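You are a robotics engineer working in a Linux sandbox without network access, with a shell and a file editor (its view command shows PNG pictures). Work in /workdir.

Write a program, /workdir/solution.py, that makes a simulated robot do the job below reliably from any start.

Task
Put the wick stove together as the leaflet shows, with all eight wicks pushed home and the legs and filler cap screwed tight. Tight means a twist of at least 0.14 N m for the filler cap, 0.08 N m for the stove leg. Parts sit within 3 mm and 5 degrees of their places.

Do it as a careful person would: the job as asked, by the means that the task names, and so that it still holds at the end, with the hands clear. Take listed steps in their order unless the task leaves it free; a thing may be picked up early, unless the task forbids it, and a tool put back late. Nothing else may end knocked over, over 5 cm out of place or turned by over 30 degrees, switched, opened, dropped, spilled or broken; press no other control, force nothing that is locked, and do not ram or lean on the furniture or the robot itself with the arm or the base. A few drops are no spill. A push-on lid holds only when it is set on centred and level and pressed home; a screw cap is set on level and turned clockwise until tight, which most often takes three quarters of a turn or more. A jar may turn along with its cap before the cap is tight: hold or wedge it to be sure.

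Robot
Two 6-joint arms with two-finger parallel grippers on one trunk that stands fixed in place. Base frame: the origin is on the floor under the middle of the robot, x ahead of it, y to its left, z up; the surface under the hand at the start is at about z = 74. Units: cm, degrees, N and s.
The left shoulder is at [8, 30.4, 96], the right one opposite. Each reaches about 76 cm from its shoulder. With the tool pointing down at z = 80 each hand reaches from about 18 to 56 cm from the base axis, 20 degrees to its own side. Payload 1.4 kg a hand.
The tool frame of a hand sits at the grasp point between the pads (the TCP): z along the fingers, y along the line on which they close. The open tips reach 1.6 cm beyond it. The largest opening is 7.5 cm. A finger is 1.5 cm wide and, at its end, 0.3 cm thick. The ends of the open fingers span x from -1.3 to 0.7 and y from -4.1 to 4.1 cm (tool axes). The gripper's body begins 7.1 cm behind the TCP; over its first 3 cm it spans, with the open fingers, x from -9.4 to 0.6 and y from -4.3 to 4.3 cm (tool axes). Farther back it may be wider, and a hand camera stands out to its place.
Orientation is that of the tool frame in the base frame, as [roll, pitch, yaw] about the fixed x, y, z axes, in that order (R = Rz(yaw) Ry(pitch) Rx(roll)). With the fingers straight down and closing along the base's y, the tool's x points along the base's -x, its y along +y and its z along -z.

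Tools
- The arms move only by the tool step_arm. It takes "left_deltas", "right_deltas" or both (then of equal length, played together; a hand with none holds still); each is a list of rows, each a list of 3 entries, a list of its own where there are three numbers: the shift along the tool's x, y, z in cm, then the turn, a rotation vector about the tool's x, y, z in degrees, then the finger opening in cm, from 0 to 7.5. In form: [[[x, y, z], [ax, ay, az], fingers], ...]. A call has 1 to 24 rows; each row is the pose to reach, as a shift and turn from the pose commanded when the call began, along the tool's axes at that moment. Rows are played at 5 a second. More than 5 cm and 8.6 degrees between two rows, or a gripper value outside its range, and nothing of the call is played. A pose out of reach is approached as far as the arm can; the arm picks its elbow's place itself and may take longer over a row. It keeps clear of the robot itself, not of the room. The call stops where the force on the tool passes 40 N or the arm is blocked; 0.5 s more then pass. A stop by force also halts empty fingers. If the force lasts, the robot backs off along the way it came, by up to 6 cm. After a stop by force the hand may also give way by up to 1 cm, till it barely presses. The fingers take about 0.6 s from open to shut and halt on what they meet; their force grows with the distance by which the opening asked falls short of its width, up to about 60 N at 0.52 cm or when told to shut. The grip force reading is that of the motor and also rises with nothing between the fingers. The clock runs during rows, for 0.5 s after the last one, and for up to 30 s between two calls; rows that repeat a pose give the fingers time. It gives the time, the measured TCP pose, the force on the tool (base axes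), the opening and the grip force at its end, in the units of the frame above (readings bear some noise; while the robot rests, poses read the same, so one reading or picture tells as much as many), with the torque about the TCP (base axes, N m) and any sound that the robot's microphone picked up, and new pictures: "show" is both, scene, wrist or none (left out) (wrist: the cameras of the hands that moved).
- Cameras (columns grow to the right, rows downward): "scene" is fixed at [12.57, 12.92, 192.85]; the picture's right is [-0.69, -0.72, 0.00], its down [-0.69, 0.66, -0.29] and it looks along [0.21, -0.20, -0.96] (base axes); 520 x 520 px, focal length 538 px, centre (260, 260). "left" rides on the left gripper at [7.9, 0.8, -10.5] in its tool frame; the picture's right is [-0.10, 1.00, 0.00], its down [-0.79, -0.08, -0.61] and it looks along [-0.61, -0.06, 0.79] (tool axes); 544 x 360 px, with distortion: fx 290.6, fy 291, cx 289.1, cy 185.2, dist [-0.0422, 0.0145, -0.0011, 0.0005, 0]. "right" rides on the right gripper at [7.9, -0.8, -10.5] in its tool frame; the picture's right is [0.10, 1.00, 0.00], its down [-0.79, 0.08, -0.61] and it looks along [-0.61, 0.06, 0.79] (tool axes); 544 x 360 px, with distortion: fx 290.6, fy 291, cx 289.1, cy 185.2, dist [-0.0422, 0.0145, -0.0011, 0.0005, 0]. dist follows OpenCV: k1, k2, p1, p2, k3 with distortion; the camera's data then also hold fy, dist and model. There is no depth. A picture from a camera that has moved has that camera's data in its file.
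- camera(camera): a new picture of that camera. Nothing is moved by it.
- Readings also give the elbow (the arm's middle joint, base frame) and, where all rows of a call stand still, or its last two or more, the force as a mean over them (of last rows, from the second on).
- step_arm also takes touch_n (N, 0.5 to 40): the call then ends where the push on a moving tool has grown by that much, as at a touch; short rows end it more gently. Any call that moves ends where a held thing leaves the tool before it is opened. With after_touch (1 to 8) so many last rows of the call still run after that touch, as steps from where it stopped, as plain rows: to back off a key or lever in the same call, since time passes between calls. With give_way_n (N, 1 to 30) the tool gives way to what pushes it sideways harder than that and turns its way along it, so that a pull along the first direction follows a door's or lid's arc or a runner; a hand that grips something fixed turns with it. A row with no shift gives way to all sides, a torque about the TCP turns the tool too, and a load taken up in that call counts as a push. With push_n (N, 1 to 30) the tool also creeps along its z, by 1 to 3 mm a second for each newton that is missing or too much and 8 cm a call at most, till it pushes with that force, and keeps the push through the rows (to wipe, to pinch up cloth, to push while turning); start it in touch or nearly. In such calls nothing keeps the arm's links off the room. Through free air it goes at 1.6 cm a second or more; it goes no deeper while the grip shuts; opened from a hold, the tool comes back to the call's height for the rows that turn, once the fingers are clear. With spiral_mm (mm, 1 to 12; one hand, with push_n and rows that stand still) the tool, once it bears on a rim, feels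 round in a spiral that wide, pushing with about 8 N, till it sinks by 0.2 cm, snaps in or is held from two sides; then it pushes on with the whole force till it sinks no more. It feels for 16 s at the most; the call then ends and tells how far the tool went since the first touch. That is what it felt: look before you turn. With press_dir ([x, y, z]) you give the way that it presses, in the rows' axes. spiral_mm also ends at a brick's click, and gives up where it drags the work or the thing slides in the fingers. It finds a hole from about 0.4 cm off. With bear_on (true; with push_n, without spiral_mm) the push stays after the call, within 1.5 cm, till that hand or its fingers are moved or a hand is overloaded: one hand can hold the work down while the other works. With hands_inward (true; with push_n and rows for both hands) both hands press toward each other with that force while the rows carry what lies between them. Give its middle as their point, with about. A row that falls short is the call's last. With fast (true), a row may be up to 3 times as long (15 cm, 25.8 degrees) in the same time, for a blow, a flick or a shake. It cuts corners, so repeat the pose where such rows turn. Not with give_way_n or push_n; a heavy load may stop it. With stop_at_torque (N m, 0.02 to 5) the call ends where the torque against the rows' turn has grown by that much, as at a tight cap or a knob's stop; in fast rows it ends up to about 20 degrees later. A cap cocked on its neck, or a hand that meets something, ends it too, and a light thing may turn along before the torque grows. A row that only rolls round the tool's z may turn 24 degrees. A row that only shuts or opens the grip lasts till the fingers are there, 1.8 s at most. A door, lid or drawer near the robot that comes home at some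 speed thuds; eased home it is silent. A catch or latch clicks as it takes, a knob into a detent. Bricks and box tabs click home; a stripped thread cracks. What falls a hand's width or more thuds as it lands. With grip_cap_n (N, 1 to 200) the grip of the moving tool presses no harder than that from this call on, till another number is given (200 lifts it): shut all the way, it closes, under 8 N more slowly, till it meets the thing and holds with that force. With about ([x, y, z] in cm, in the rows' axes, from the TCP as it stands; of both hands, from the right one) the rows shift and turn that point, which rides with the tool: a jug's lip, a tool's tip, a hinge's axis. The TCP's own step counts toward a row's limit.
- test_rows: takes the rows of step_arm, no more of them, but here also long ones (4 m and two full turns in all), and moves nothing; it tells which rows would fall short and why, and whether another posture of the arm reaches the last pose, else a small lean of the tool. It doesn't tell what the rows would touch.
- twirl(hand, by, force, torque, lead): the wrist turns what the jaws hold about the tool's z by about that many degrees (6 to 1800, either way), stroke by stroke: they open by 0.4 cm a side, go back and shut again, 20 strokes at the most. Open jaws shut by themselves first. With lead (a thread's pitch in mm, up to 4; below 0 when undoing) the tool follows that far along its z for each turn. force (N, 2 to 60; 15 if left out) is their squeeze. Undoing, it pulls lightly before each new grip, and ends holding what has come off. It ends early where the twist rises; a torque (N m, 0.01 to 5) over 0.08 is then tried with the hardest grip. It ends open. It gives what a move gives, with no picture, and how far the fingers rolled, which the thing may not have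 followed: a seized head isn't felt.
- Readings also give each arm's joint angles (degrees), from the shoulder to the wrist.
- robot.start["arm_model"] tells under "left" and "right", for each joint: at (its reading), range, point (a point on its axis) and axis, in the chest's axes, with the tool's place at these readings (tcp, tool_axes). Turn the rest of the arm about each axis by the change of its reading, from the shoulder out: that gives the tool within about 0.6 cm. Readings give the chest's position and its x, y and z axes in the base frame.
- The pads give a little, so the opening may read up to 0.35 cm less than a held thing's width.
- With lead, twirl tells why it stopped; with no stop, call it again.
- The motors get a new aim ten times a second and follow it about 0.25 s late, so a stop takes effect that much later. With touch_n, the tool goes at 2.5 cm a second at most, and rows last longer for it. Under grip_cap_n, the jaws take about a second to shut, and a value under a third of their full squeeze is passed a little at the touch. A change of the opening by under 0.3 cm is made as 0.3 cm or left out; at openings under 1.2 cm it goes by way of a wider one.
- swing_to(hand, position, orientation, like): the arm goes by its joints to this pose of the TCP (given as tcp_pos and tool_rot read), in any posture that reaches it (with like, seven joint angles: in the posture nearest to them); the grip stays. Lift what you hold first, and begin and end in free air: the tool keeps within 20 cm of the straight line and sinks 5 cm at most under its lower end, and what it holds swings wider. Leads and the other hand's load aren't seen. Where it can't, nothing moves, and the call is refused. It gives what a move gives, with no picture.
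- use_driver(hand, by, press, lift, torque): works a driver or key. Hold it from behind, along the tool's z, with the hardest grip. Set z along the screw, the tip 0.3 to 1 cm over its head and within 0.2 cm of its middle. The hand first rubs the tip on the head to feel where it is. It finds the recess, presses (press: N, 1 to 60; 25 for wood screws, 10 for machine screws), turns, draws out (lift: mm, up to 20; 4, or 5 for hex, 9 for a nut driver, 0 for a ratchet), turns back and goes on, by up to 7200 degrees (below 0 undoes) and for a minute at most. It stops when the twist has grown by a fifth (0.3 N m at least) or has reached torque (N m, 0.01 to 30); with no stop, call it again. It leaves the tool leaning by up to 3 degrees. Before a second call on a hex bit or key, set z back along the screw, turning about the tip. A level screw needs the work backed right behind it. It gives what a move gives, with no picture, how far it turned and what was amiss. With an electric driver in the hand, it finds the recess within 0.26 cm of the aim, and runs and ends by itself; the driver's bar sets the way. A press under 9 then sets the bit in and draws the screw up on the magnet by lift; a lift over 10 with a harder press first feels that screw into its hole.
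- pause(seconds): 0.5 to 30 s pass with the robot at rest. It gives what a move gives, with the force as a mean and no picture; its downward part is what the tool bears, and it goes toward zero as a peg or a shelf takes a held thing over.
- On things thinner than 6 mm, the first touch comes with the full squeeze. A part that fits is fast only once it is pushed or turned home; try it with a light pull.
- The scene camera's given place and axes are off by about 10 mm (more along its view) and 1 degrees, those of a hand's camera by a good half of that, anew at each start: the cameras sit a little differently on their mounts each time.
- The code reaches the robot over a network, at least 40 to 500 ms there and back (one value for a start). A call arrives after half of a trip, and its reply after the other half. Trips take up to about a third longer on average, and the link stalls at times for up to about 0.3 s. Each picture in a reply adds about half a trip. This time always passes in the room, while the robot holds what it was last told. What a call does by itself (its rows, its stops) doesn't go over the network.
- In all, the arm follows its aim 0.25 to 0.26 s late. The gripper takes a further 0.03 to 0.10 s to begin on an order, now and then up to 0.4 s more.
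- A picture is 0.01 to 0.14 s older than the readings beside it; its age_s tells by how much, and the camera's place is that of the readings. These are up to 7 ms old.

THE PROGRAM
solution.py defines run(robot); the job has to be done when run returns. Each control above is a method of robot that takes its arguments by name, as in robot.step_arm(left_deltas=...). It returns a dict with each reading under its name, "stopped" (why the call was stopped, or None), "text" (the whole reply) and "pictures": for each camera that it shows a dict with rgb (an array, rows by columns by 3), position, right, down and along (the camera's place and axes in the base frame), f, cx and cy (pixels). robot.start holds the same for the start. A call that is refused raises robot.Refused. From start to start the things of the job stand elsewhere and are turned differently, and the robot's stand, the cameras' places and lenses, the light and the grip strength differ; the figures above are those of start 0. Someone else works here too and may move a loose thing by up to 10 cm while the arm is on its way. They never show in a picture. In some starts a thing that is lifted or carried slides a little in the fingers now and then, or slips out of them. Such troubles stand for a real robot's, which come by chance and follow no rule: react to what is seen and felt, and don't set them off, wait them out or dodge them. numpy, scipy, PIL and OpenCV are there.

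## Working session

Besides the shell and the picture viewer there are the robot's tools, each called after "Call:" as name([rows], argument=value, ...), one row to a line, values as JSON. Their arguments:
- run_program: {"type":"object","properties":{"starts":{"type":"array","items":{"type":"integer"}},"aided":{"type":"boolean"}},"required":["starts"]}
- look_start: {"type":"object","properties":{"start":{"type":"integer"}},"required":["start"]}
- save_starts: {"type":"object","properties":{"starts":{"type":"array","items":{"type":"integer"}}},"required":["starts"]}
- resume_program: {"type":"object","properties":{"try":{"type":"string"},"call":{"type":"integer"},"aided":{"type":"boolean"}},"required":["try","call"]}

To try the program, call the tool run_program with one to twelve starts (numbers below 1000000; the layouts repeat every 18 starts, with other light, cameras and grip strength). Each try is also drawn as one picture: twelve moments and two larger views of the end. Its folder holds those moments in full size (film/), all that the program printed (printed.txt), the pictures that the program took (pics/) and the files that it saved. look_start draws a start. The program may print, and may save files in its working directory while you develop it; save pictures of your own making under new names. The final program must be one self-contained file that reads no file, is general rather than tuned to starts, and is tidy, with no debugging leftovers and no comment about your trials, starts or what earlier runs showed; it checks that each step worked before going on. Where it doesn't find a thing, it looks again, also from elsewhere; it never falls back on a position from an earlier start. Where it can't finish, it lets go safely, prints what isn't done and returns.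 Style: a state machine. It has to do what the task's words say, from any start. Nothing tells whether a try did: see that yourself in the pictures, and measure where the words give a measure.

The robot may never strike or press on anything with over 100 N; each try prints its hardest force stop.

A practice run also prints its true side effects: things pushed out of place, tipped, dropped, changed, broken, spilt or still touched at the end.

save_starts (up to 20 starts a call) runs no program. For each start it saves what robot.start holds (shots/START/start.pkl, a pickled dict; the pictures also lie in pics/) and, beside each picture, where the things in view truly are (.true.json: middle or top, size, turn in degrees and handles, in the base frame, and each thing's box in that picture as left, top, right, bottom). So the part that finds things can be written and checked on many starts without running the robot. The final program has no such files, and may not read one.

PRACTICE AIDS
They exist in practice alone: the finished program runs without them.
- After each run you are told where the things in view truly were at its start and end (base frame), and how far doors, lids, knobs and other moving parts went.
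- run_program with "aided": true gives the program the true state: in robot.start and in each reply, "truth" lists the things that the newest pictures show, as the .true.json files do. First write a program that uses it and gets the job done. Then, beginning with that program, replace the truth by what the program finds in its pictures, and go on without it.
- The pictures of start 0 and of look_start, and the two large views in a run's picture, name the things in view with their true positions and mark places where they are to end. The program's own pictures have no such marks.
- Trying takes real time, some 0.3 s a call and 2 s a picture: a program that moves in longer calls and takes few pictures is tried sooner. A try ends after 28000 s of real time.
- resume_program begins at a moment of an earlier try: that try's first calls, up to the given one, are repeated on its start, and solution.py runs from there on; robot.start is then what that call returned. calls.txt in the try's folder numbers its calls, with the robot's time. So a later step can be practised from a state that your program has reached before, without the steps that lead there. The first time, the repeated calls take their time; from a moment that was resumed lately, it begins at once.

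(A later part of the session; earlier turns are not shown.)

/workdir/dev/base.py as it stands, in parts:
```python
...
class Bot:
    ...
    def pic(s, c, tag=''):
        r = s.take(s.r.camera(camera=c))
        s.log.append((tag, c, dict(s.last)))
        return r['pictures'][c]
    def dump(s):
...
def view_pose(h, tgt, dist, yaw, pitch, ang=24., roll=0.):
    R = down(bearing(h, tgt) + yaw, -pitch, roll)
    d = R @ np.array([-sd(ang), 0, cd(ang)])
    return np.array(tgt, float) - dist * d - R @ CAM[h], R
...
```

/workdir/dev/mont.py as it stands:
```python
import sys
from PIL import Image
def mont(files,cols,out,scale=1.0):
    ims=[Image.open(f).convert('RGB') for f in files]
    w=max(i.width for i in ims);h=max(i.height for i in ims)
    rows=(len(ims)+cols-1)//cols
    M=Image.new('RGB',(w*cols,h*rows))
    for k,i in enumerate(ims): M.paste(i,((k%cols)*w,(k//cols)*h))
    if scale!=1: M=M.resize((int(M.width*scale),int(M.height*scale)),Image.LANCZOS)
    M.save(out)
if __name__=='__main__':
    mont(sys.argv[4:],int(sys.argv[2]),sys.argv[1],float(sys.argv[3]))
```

Call:
run_program(starts=[0], aided=true)

```text
start 0: the program ran to its end; ended at 141 s after 93 calls; force stops 0; side effects: none; picture: runs/004_start0/film.png
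truly, at the start (base frame, cm): stove tank middle [42.3, 2.2, 79.0], turned -92.0 degrees; cotton wick middle [25.5, -13.7, 80.2], turned -90.0 degrees; cotton wick middle [25.5, -17.2, 80.2], turned -90.0 degrees; cotton wick middle [25.5, -20.7, 80.2], turned -90.0 degrees; cotton wick middle [25.5, -24.2, 80.2], turned -90.0 degrees; cotton wick middle [25.5, -27.7, 80.2], turned -90.0 degrees; cotton wick middle [25.5, -31.2, 80.2], turned -90.0 degrees; cotton wick middle [25.5, -34.7, 80.2], turned -90.0 degrees; cotton wick middle [25.5, -38.2, 80.2], turned -90.0 degrees; narrow pierced sleeve middle [23.5, -0.7, 77.5], turned 111.0 degrees; flame spreader middle [34.5, -24.0, 76.3], turned -90.0 degrees; wide pierced sleeve middle [46.6, -20.2, 79.9], turned -171.0 degrees; burner casing middle [53.5, -41.6, 80.9], turned -56.0 degrees; top ring middle [43.0, 27.7, 77.0], turned -93.0 degrees; pan rest middle [21.0, -20.2, 75.5], turned -42.0 degrees; pan rest middle [21.3, -38.6, 75.5], turned -71.0 degrees
truly, at the end (base frame, cm): stove tank middle [42.3, 2.2, 79.0], turned -92.0 degrees; cotton wick middle [25.5, -13.7, 80.2], turned -90.0 degrees; cotton wick middle [25.5, -17.2, 80.2], turned -90.0 degrees; cotton wick middle [25.5, -20.7, 80.2], turned -90.0 degrees; cotton wick middle [25.5, -24.2, 80.2], turned -90.0 degrees; cotton wick middle [25.5, -27.7, 80.2], turned -90.0 degrees; cotton wick middle [25.5, -31.2, 80.2], turned -90.0 degrees; cotton wick middle [25.5, -34.7, 80.2], turned -90.0 degrees; cotton wick middle [25.5, -38.2, 80.2], turned -90.0 degrees; narrow pierced sleeve middle [23.5, -0.7, 77.5], turned 111.0 degrees; flame spreader middle [34.5, -24.0, 76.3], turned -90.0 degrees; wide pierced sleeve middle [46.6, -20.2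, 79.9], turned -171.0 degrees; burner casing middle [53.5, -41.6, 80.9], turned -56.0 degrees; top ring middle [43.0, 27.7, 77.0], turned -93.0 degrees; pan rest middle [21.0, -20.2, 75.5], turned -42.0 degrees; pan rest middle [21.3, -38.6, 75.5], turned -71.0 degrees
0.    0.18]
5 left tank 22 80 10 [40.9 -0.2 91.3] [ 0.16  0.04 -0.05]
6 left tank 22 40 5 [40.5  1.3 91.5] [-0.05  0.07 -0.05]
7 left tank 22 -40 5 [41.1  3.9 91.5] [ 0.1  -0.05 -0.  ]
8 left tank 22 -80 10 [42.8  5.  91.3] [-0.06 -0.01 -0.01]
9 left tank 22 -40 25 [40.4  6.9 90.3] [ 0.04 -0.1   0.03]
10 left tank 30 0 25 [33.   8.3 95.5] [0.09 0.08 0.06]
11 left ring 28 0 0 [39.5 27.1 92.1] [-0.04 -0.08  0.07]
12 left ring 22 0 -15 [44.4 26.8 86.5] [-0.09  0.06  0.07]
13 left ring 20 0 10 [41.4 27.  84.6] [-0.08 -0.09 -0.13]
14 left ring 20 60 10 [42.8 25.9 84.6] [-0.    0.12  0.13]
15 left ring 20 -60 10 [41.6 28.8 84.6] [-0.02  0.02 -0.12]
16 left ring 26 0 30 [34.  27.5 87.1] [-0.04  0.16 -0.01]
17 left legs 30 0 0 [ 21.9  31.6 100.9] [ 0.25 -0.01  0.06]
18 left legs 30 50 10 [22.9 26.5 99.9] [-0.05  0.07 -0.07]
19 left legs 30 -50 10 [20.1 37.2 99.9] [-0.03  0.05 -0.05]
20 right tank 28 0 10 [37.2 -1.2 96.2] [0.32 0.24 0.39]
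21 right tank 22 0 10 [39.8  1.  91.3] [-0.05 -0.22  0.09]
22 right tank 20 0 25 [39.2  0.5 88.9] [-0.04  0.01 -0.2 ]
23 right tank 22 0 40 [36.6 -1.8 88.7] [-0.11 -0.12 -0.01]
24 right tank 22 40 25 [40.8 -2.6 90.3] [ 0.01  0.08 -0.01]
25 right tank 22 -40 25 [37.3  2.9 90.3] [-0.01  0.13 -0.02]
26 right tank 30 0 25 [33.5 -4.5 95.5] [ 0.24 -0.1   0.01]
27 right wide 24 0 0 [ 44.6 -19.9  93.4] [ 0.13 -0.12  0.08]
skip right wide 21 0 -15 [ 48.  -19.   90.6] False
28 right wide 24 0 25 [ 40.1 -21.   91.6] [-0.04 -0.13 -0.05]
29 right wide 22 -50 10 [ 44.9 -18.   91.3] [0.02 0.18 0.09]
skip right casing 24 0 0 [ 51.9 -40.4  95.4] False
skip right casing 21 0 -15 [ 55.3 -41.2  92.6] False
30 right casing 24 0 25 [ 47.4 -39.3  93.6] [-0.33 -0.14  0.19]
31 right casing 22 -50 10 [ 53.  -38.8  93.3] [0.3  0.19 0.18]
32 right spreader 24 0 0 [ 32.5 -23.6  87.4] [-0.14  0.03  0.04]
skip right spreader 21 0 -15 [ 35.9 -22.9  84.6] True
33 right spreader 24 0 25 [ 28.  -24.6  85.6] [ 0.19 -0.   -0.02]
34 right spreader 22 -50 10 [ 32.9 -21.7  85.3] [-0.11  0.07 -0.17]
35 right wick 24 0 0 [ 23.5 -22.   91.4] [-0.05 -0.08  0.11]
36 right wick 21 0 -15 [ 26.7 -20.6  88.6] [0.01 0.07 0.07]
37 right wick 24 0 25 [ 19.2 -23.7  89.6] [ 2.94  1.29 -0.4 ]
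38 right wick 22 -50 10 [ 23.5 -20.   89.3] [ 0.04 -0.06  0.04]
39 right narrow 24 0 0 [21.9 -1.9 90.4] [-0.01 -0.03 -0.09]
skip right narrow 21 0 -15 [23.6  1.1 87.6] True
40 right narrow 24 0 25 [19.5 -5.9 88.6] [-0.02  0.05  0.08]
41 right narrow 22 -50 10 [20.7 -0.3 88.3] [ 0.08 -0.03  0.04]
```

```bash
cd /workdir; cat > dev/show.py <<'E'
import sys,pickle,numpy as np,cv2
# usage: show.py run cols scale idx[:x0,y0,x1,y1]...
def load(run): 
    import glob
    return pickle.load(open(glob.glob(f'/workdir/runs/{int(run):03d}_*/log.pkl')[0],'rb'))
def tile(ims,cols,out='/tmp/a.png'):
    w=max(i.shape[1] for i in ims);h=max(i.shape[0] for i in ims)
    M=np.zeros((h*((len(ims)+cols-1)//cols),w*cols,3),np.uint8)
    for k,i in enumerate(ims): M[(k//cols)*h:(k//cols)*h+i.shape[0],(k%cols)*w:(k%cols)*w+i.shape[1]]=i
    cv2.imwrite(out,M[...,::-1])
if __name__=='__main__':
    L=load(sys.argv[1]); cols=int(sys.argv[2]); sc=float(sys.argv[3]); ims=[]
    for a in sys.argv[4:]:
        k,*box=a.split(':'); t,c,r=L[int(k)][:3]; im=r['pictures'][c]['rgb']
        if box: x0,y0,x1,y1=map(int,box[0].split(',')); im=im[y0:y1,x0:x1]
        im=cv2.resize(np.ascontiguousarray(im),None,fx=sc,fy=sc,interpolation=cv2.INTER_CUBIC)
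        cv2.putText(im,f'{k} {t}',(3,14),0,.5,(255,255,0),1); ims.append(im)
    tile(ims,cols)
E
python3 dev/show.py 4 3 1 0 1 2 3 4 21 22 23 26
```

```text
(no output)
```

View /tmp/a.png

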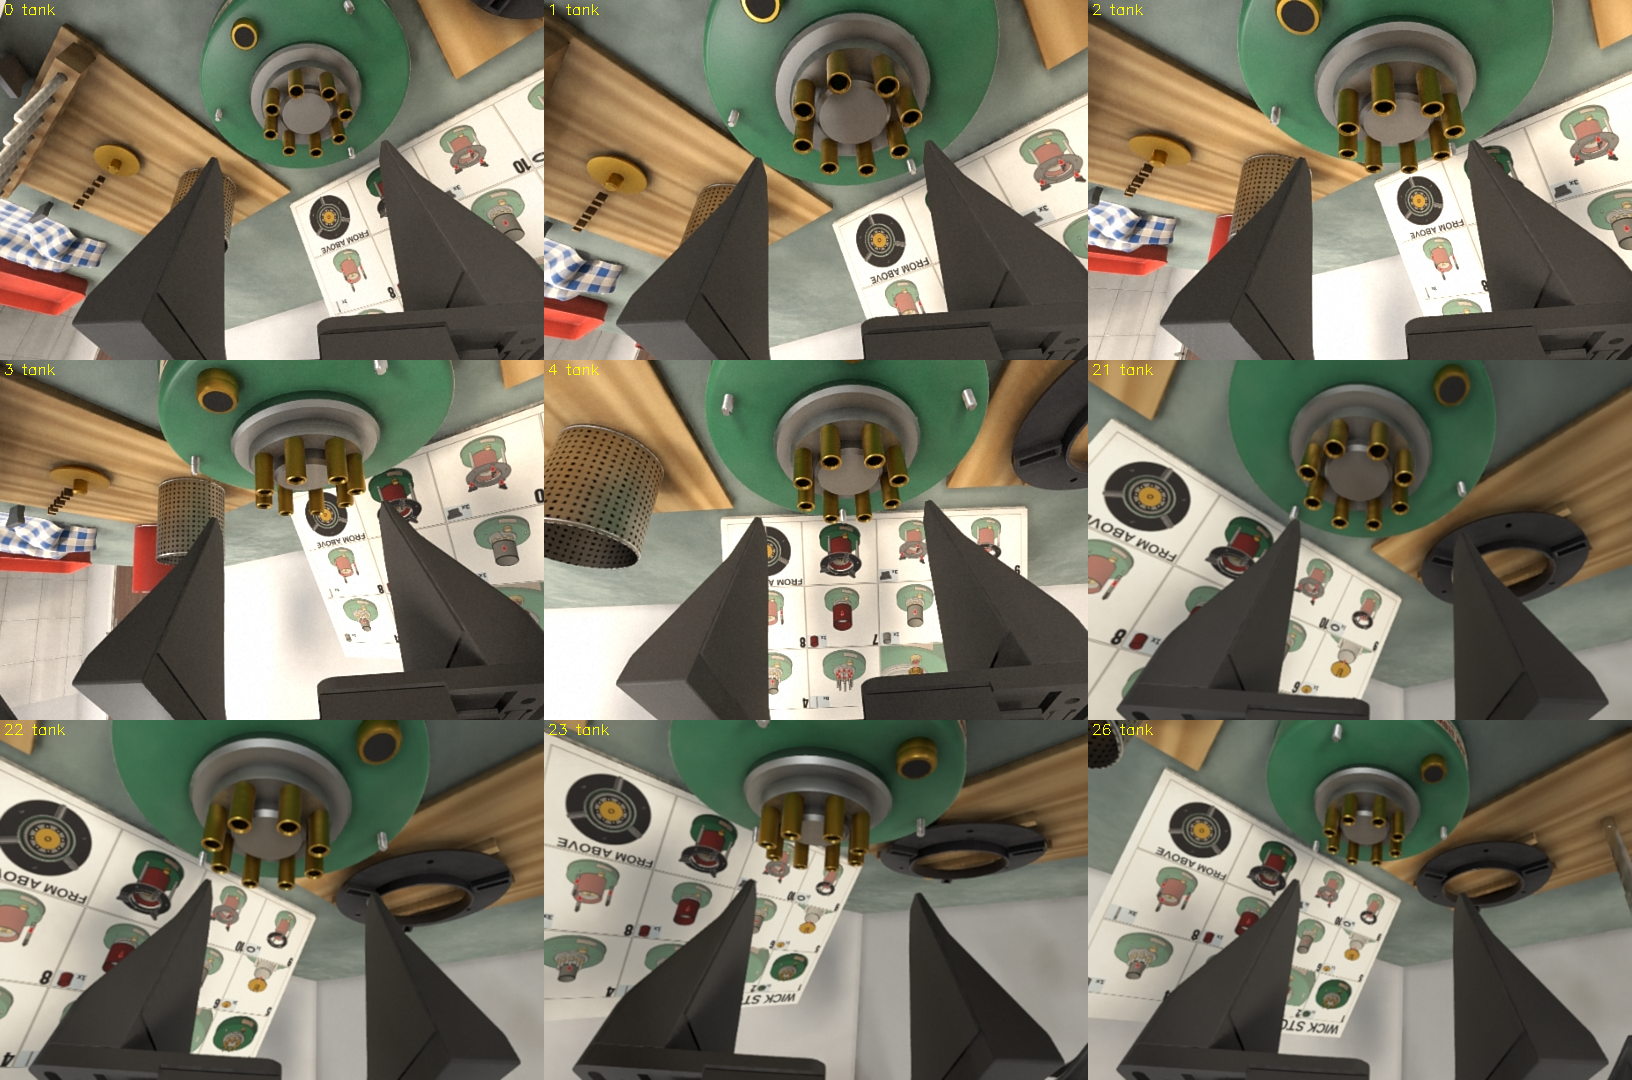

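```bash
cd /workdir; python3 dev/show.py 4 2 2.8 1:140,0,430,190 4:160,0,450,190 3:150,0,440,190 22:160,0,450,190; cp /tmp/a.png /tmp/b.png; python3 dev/show.py 4 3 1 11 12 13 14 16 17 18 19 35 36 37 38
```

```text
(no output)
```

View /tmp/b.png

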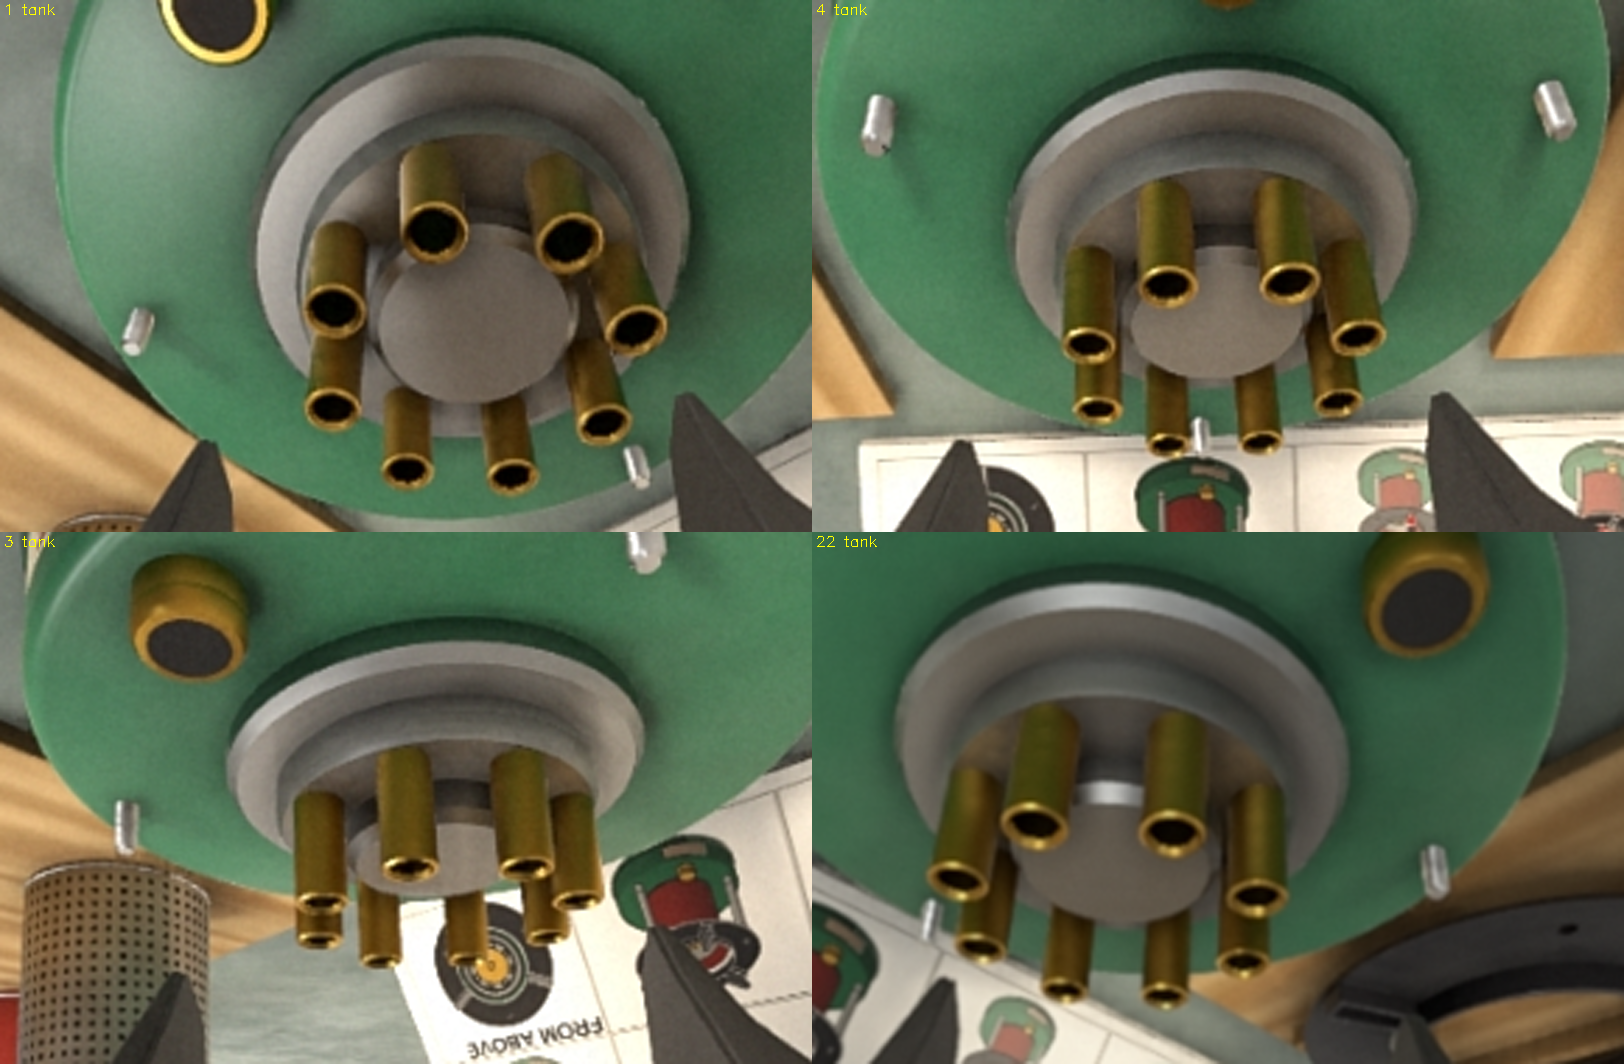

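View /tmp/a.png

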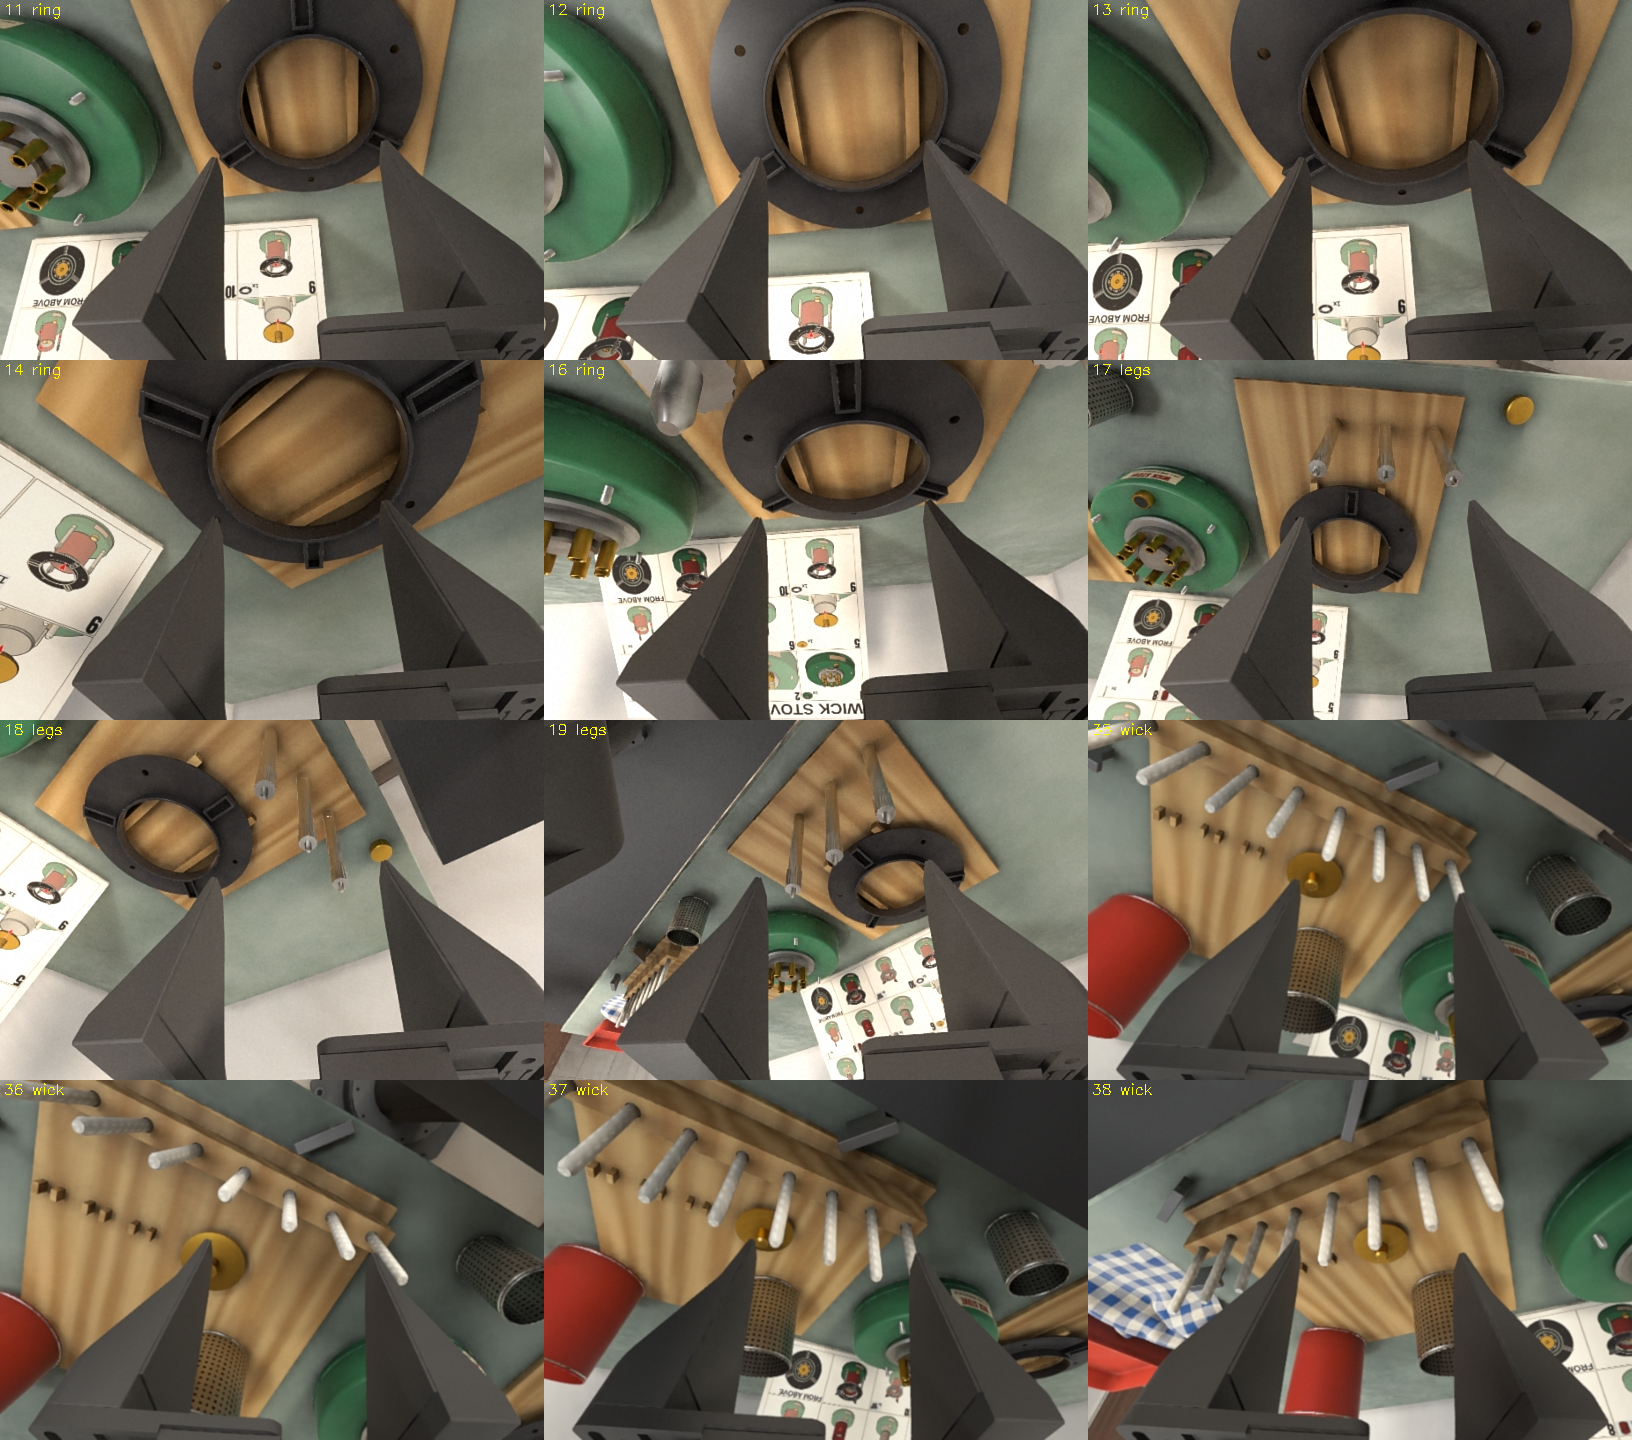

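```bash
cd /workdir; python3 dev/show.py 4 3 2.2 27:170,0,420,190 28:170,0,420,190 30:170,0,420,190 32:170,0,420,190 33:170,0,420,190 39:170,0,420,190 17:200,0,450,190 18:210,0,460,190 19:170,0,420,190
```

```text
(no output)
```

View /tmp/a.png

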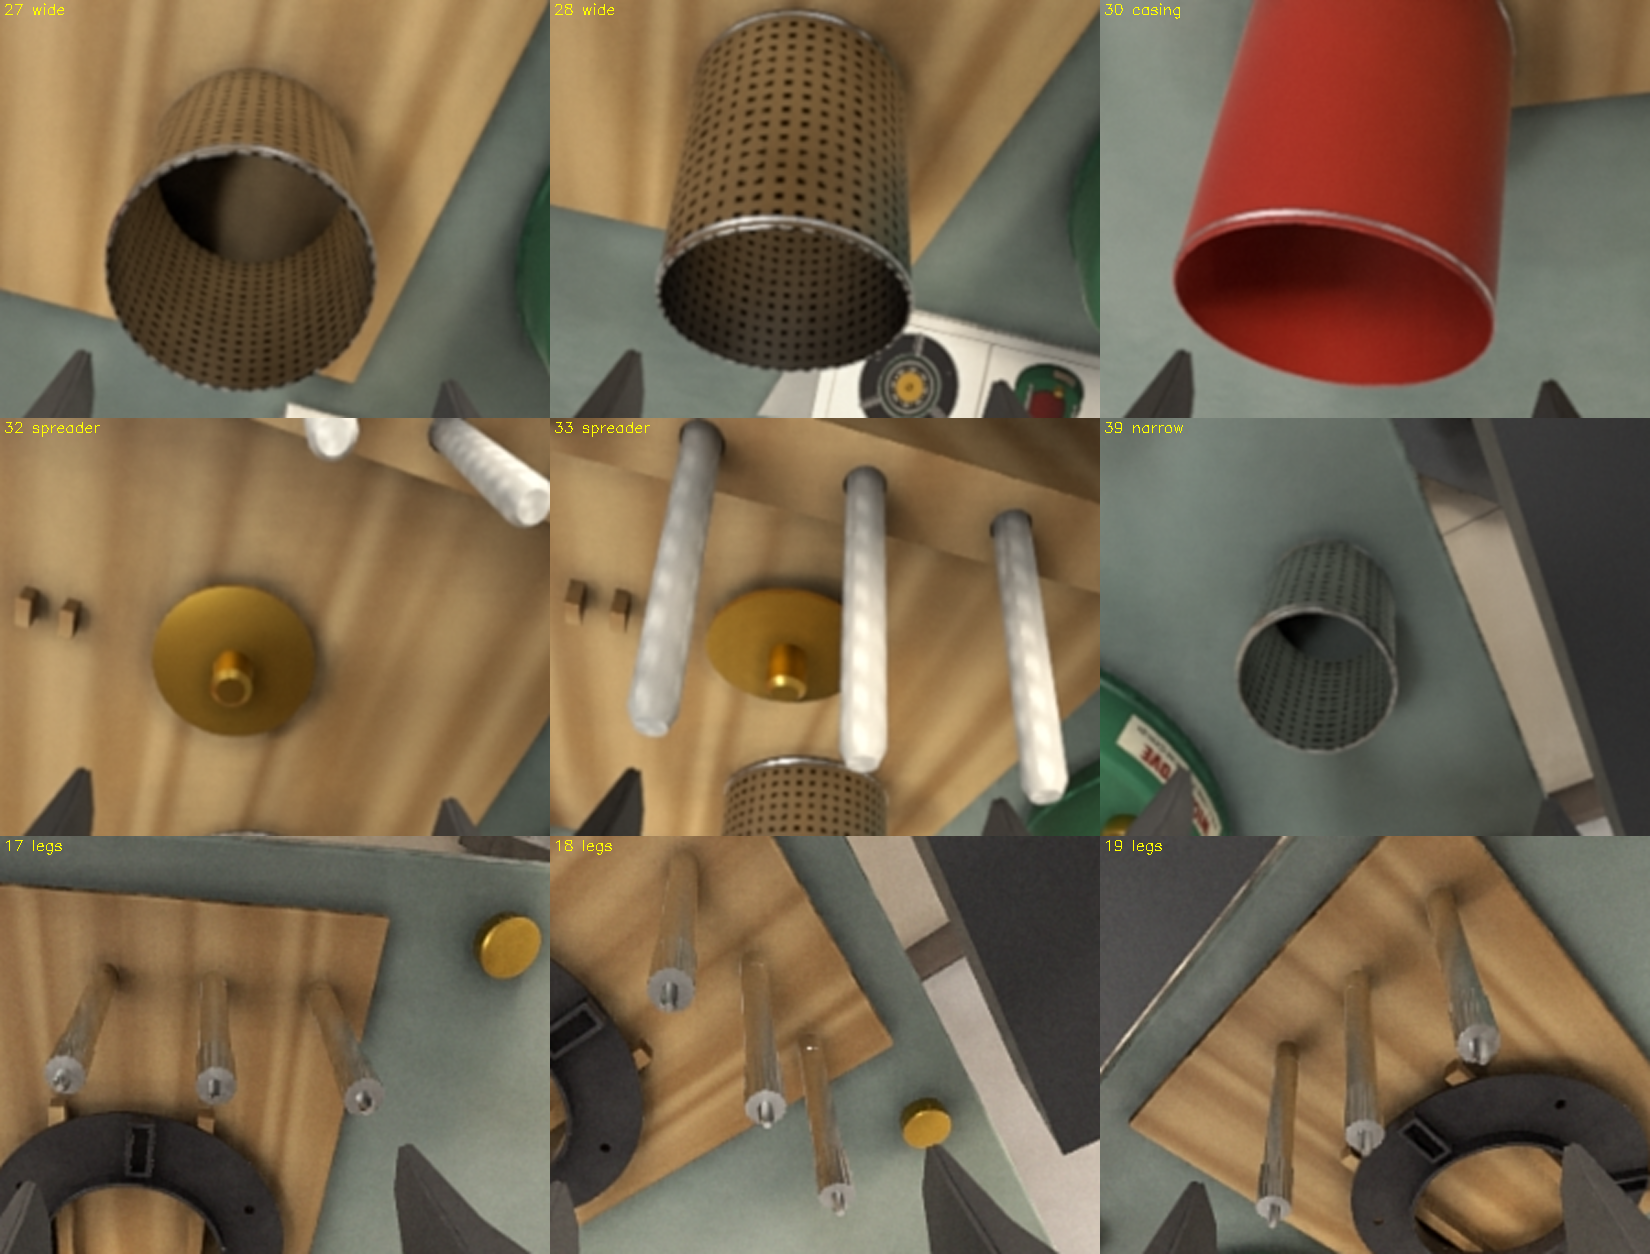

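```bash
cd /workdir
cat > dev/geo.py <<'E'
exec(open('/workdir/dev/base.py').read())
import sys; sys.path.insert(0,'/workdir/dev')
from show import load, tile
from scipy.optimize import least_squares
np.set_printoptions(precision=2,suppress=True,linewidth=200)
def Kof(p): return np.array([[p['f'],0,p['cx']],[0,p.get('fy',p['f']),p['cy']],[0,0,1.]]), np.array(p.get('dist',np.zeros(5)),float)
def camof(p):
    R=np.stack([p['right'],p['down'],p['along']],1); U,S,V=np.linalg.svd(R); return np.array(p['position'],float), U@V
def proj(p,X,c=None,R=None):
    if c is None: c,R=camof(p)
    Y=(np.asarray(X,float)-c)@R; K,d=Kof(p)
    x=Y[...,0]/Y[...,2]; y=Y[...,1]/Y[...,2]; r2=x*x+y*y; k=1+d[0]*r2+d[1]*r2*r2
    xd=x*k+2*d[2]*x*y+d[3]*(r2+2*x*x); yd=y*k+d[2]*(r2+2*y*y)+2*d[3]*x*y
    return np.stack([K[0,0]*xd+K[0,2],K[1,1]*yd+K[1,2]],-1)
def ray(p,uv,R=None):
    K,d=Kof(p); n=cv2.undistortPoints(np.array(uv,float).reshape(-1,1,2),K,d)[:,0]
    if R is None: R=camof(p)[1]
    v=np.c_[n,np.ones(len(n))]@R.T; return v/np.linalg.norm(v,axis=1)[:,None]
def circ(c,r,n=60,a0=0):
    a=np.radians(a0)+np.arange(n)*2*np.pi/n; return np.array(c,float)+np.stack([r*np.cos(a),r*np.sin(a),0*a],1)
E
cat > /tmp/t.py <<'E'
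exec(open('/workdir/dev/geo.py').read())
L=load(4); ims=[]
for k in [0,1,3,5,8,10,20,21,23]:
    t,c,r=L[k]; p=r['pictures'][c]; im=cv2.resize(p['rgb'],None,fx=2,fy=2,interpolation=cv2.INTER_CUBIC)
    for X in (circ([42.3,2.2,84],3.2,8,22.5-92),circ([42.3,2.2,78.5],10,60)):
        for u in proj(p,X): cv2.circle(im,tuple((u*2+.5).astype(int)),2,(255,0,255),-1)
    ims.append(im[:400,300:850])
tile(ims,3)
E
python3 /tmp/t.py
```

```text
(no output)
```

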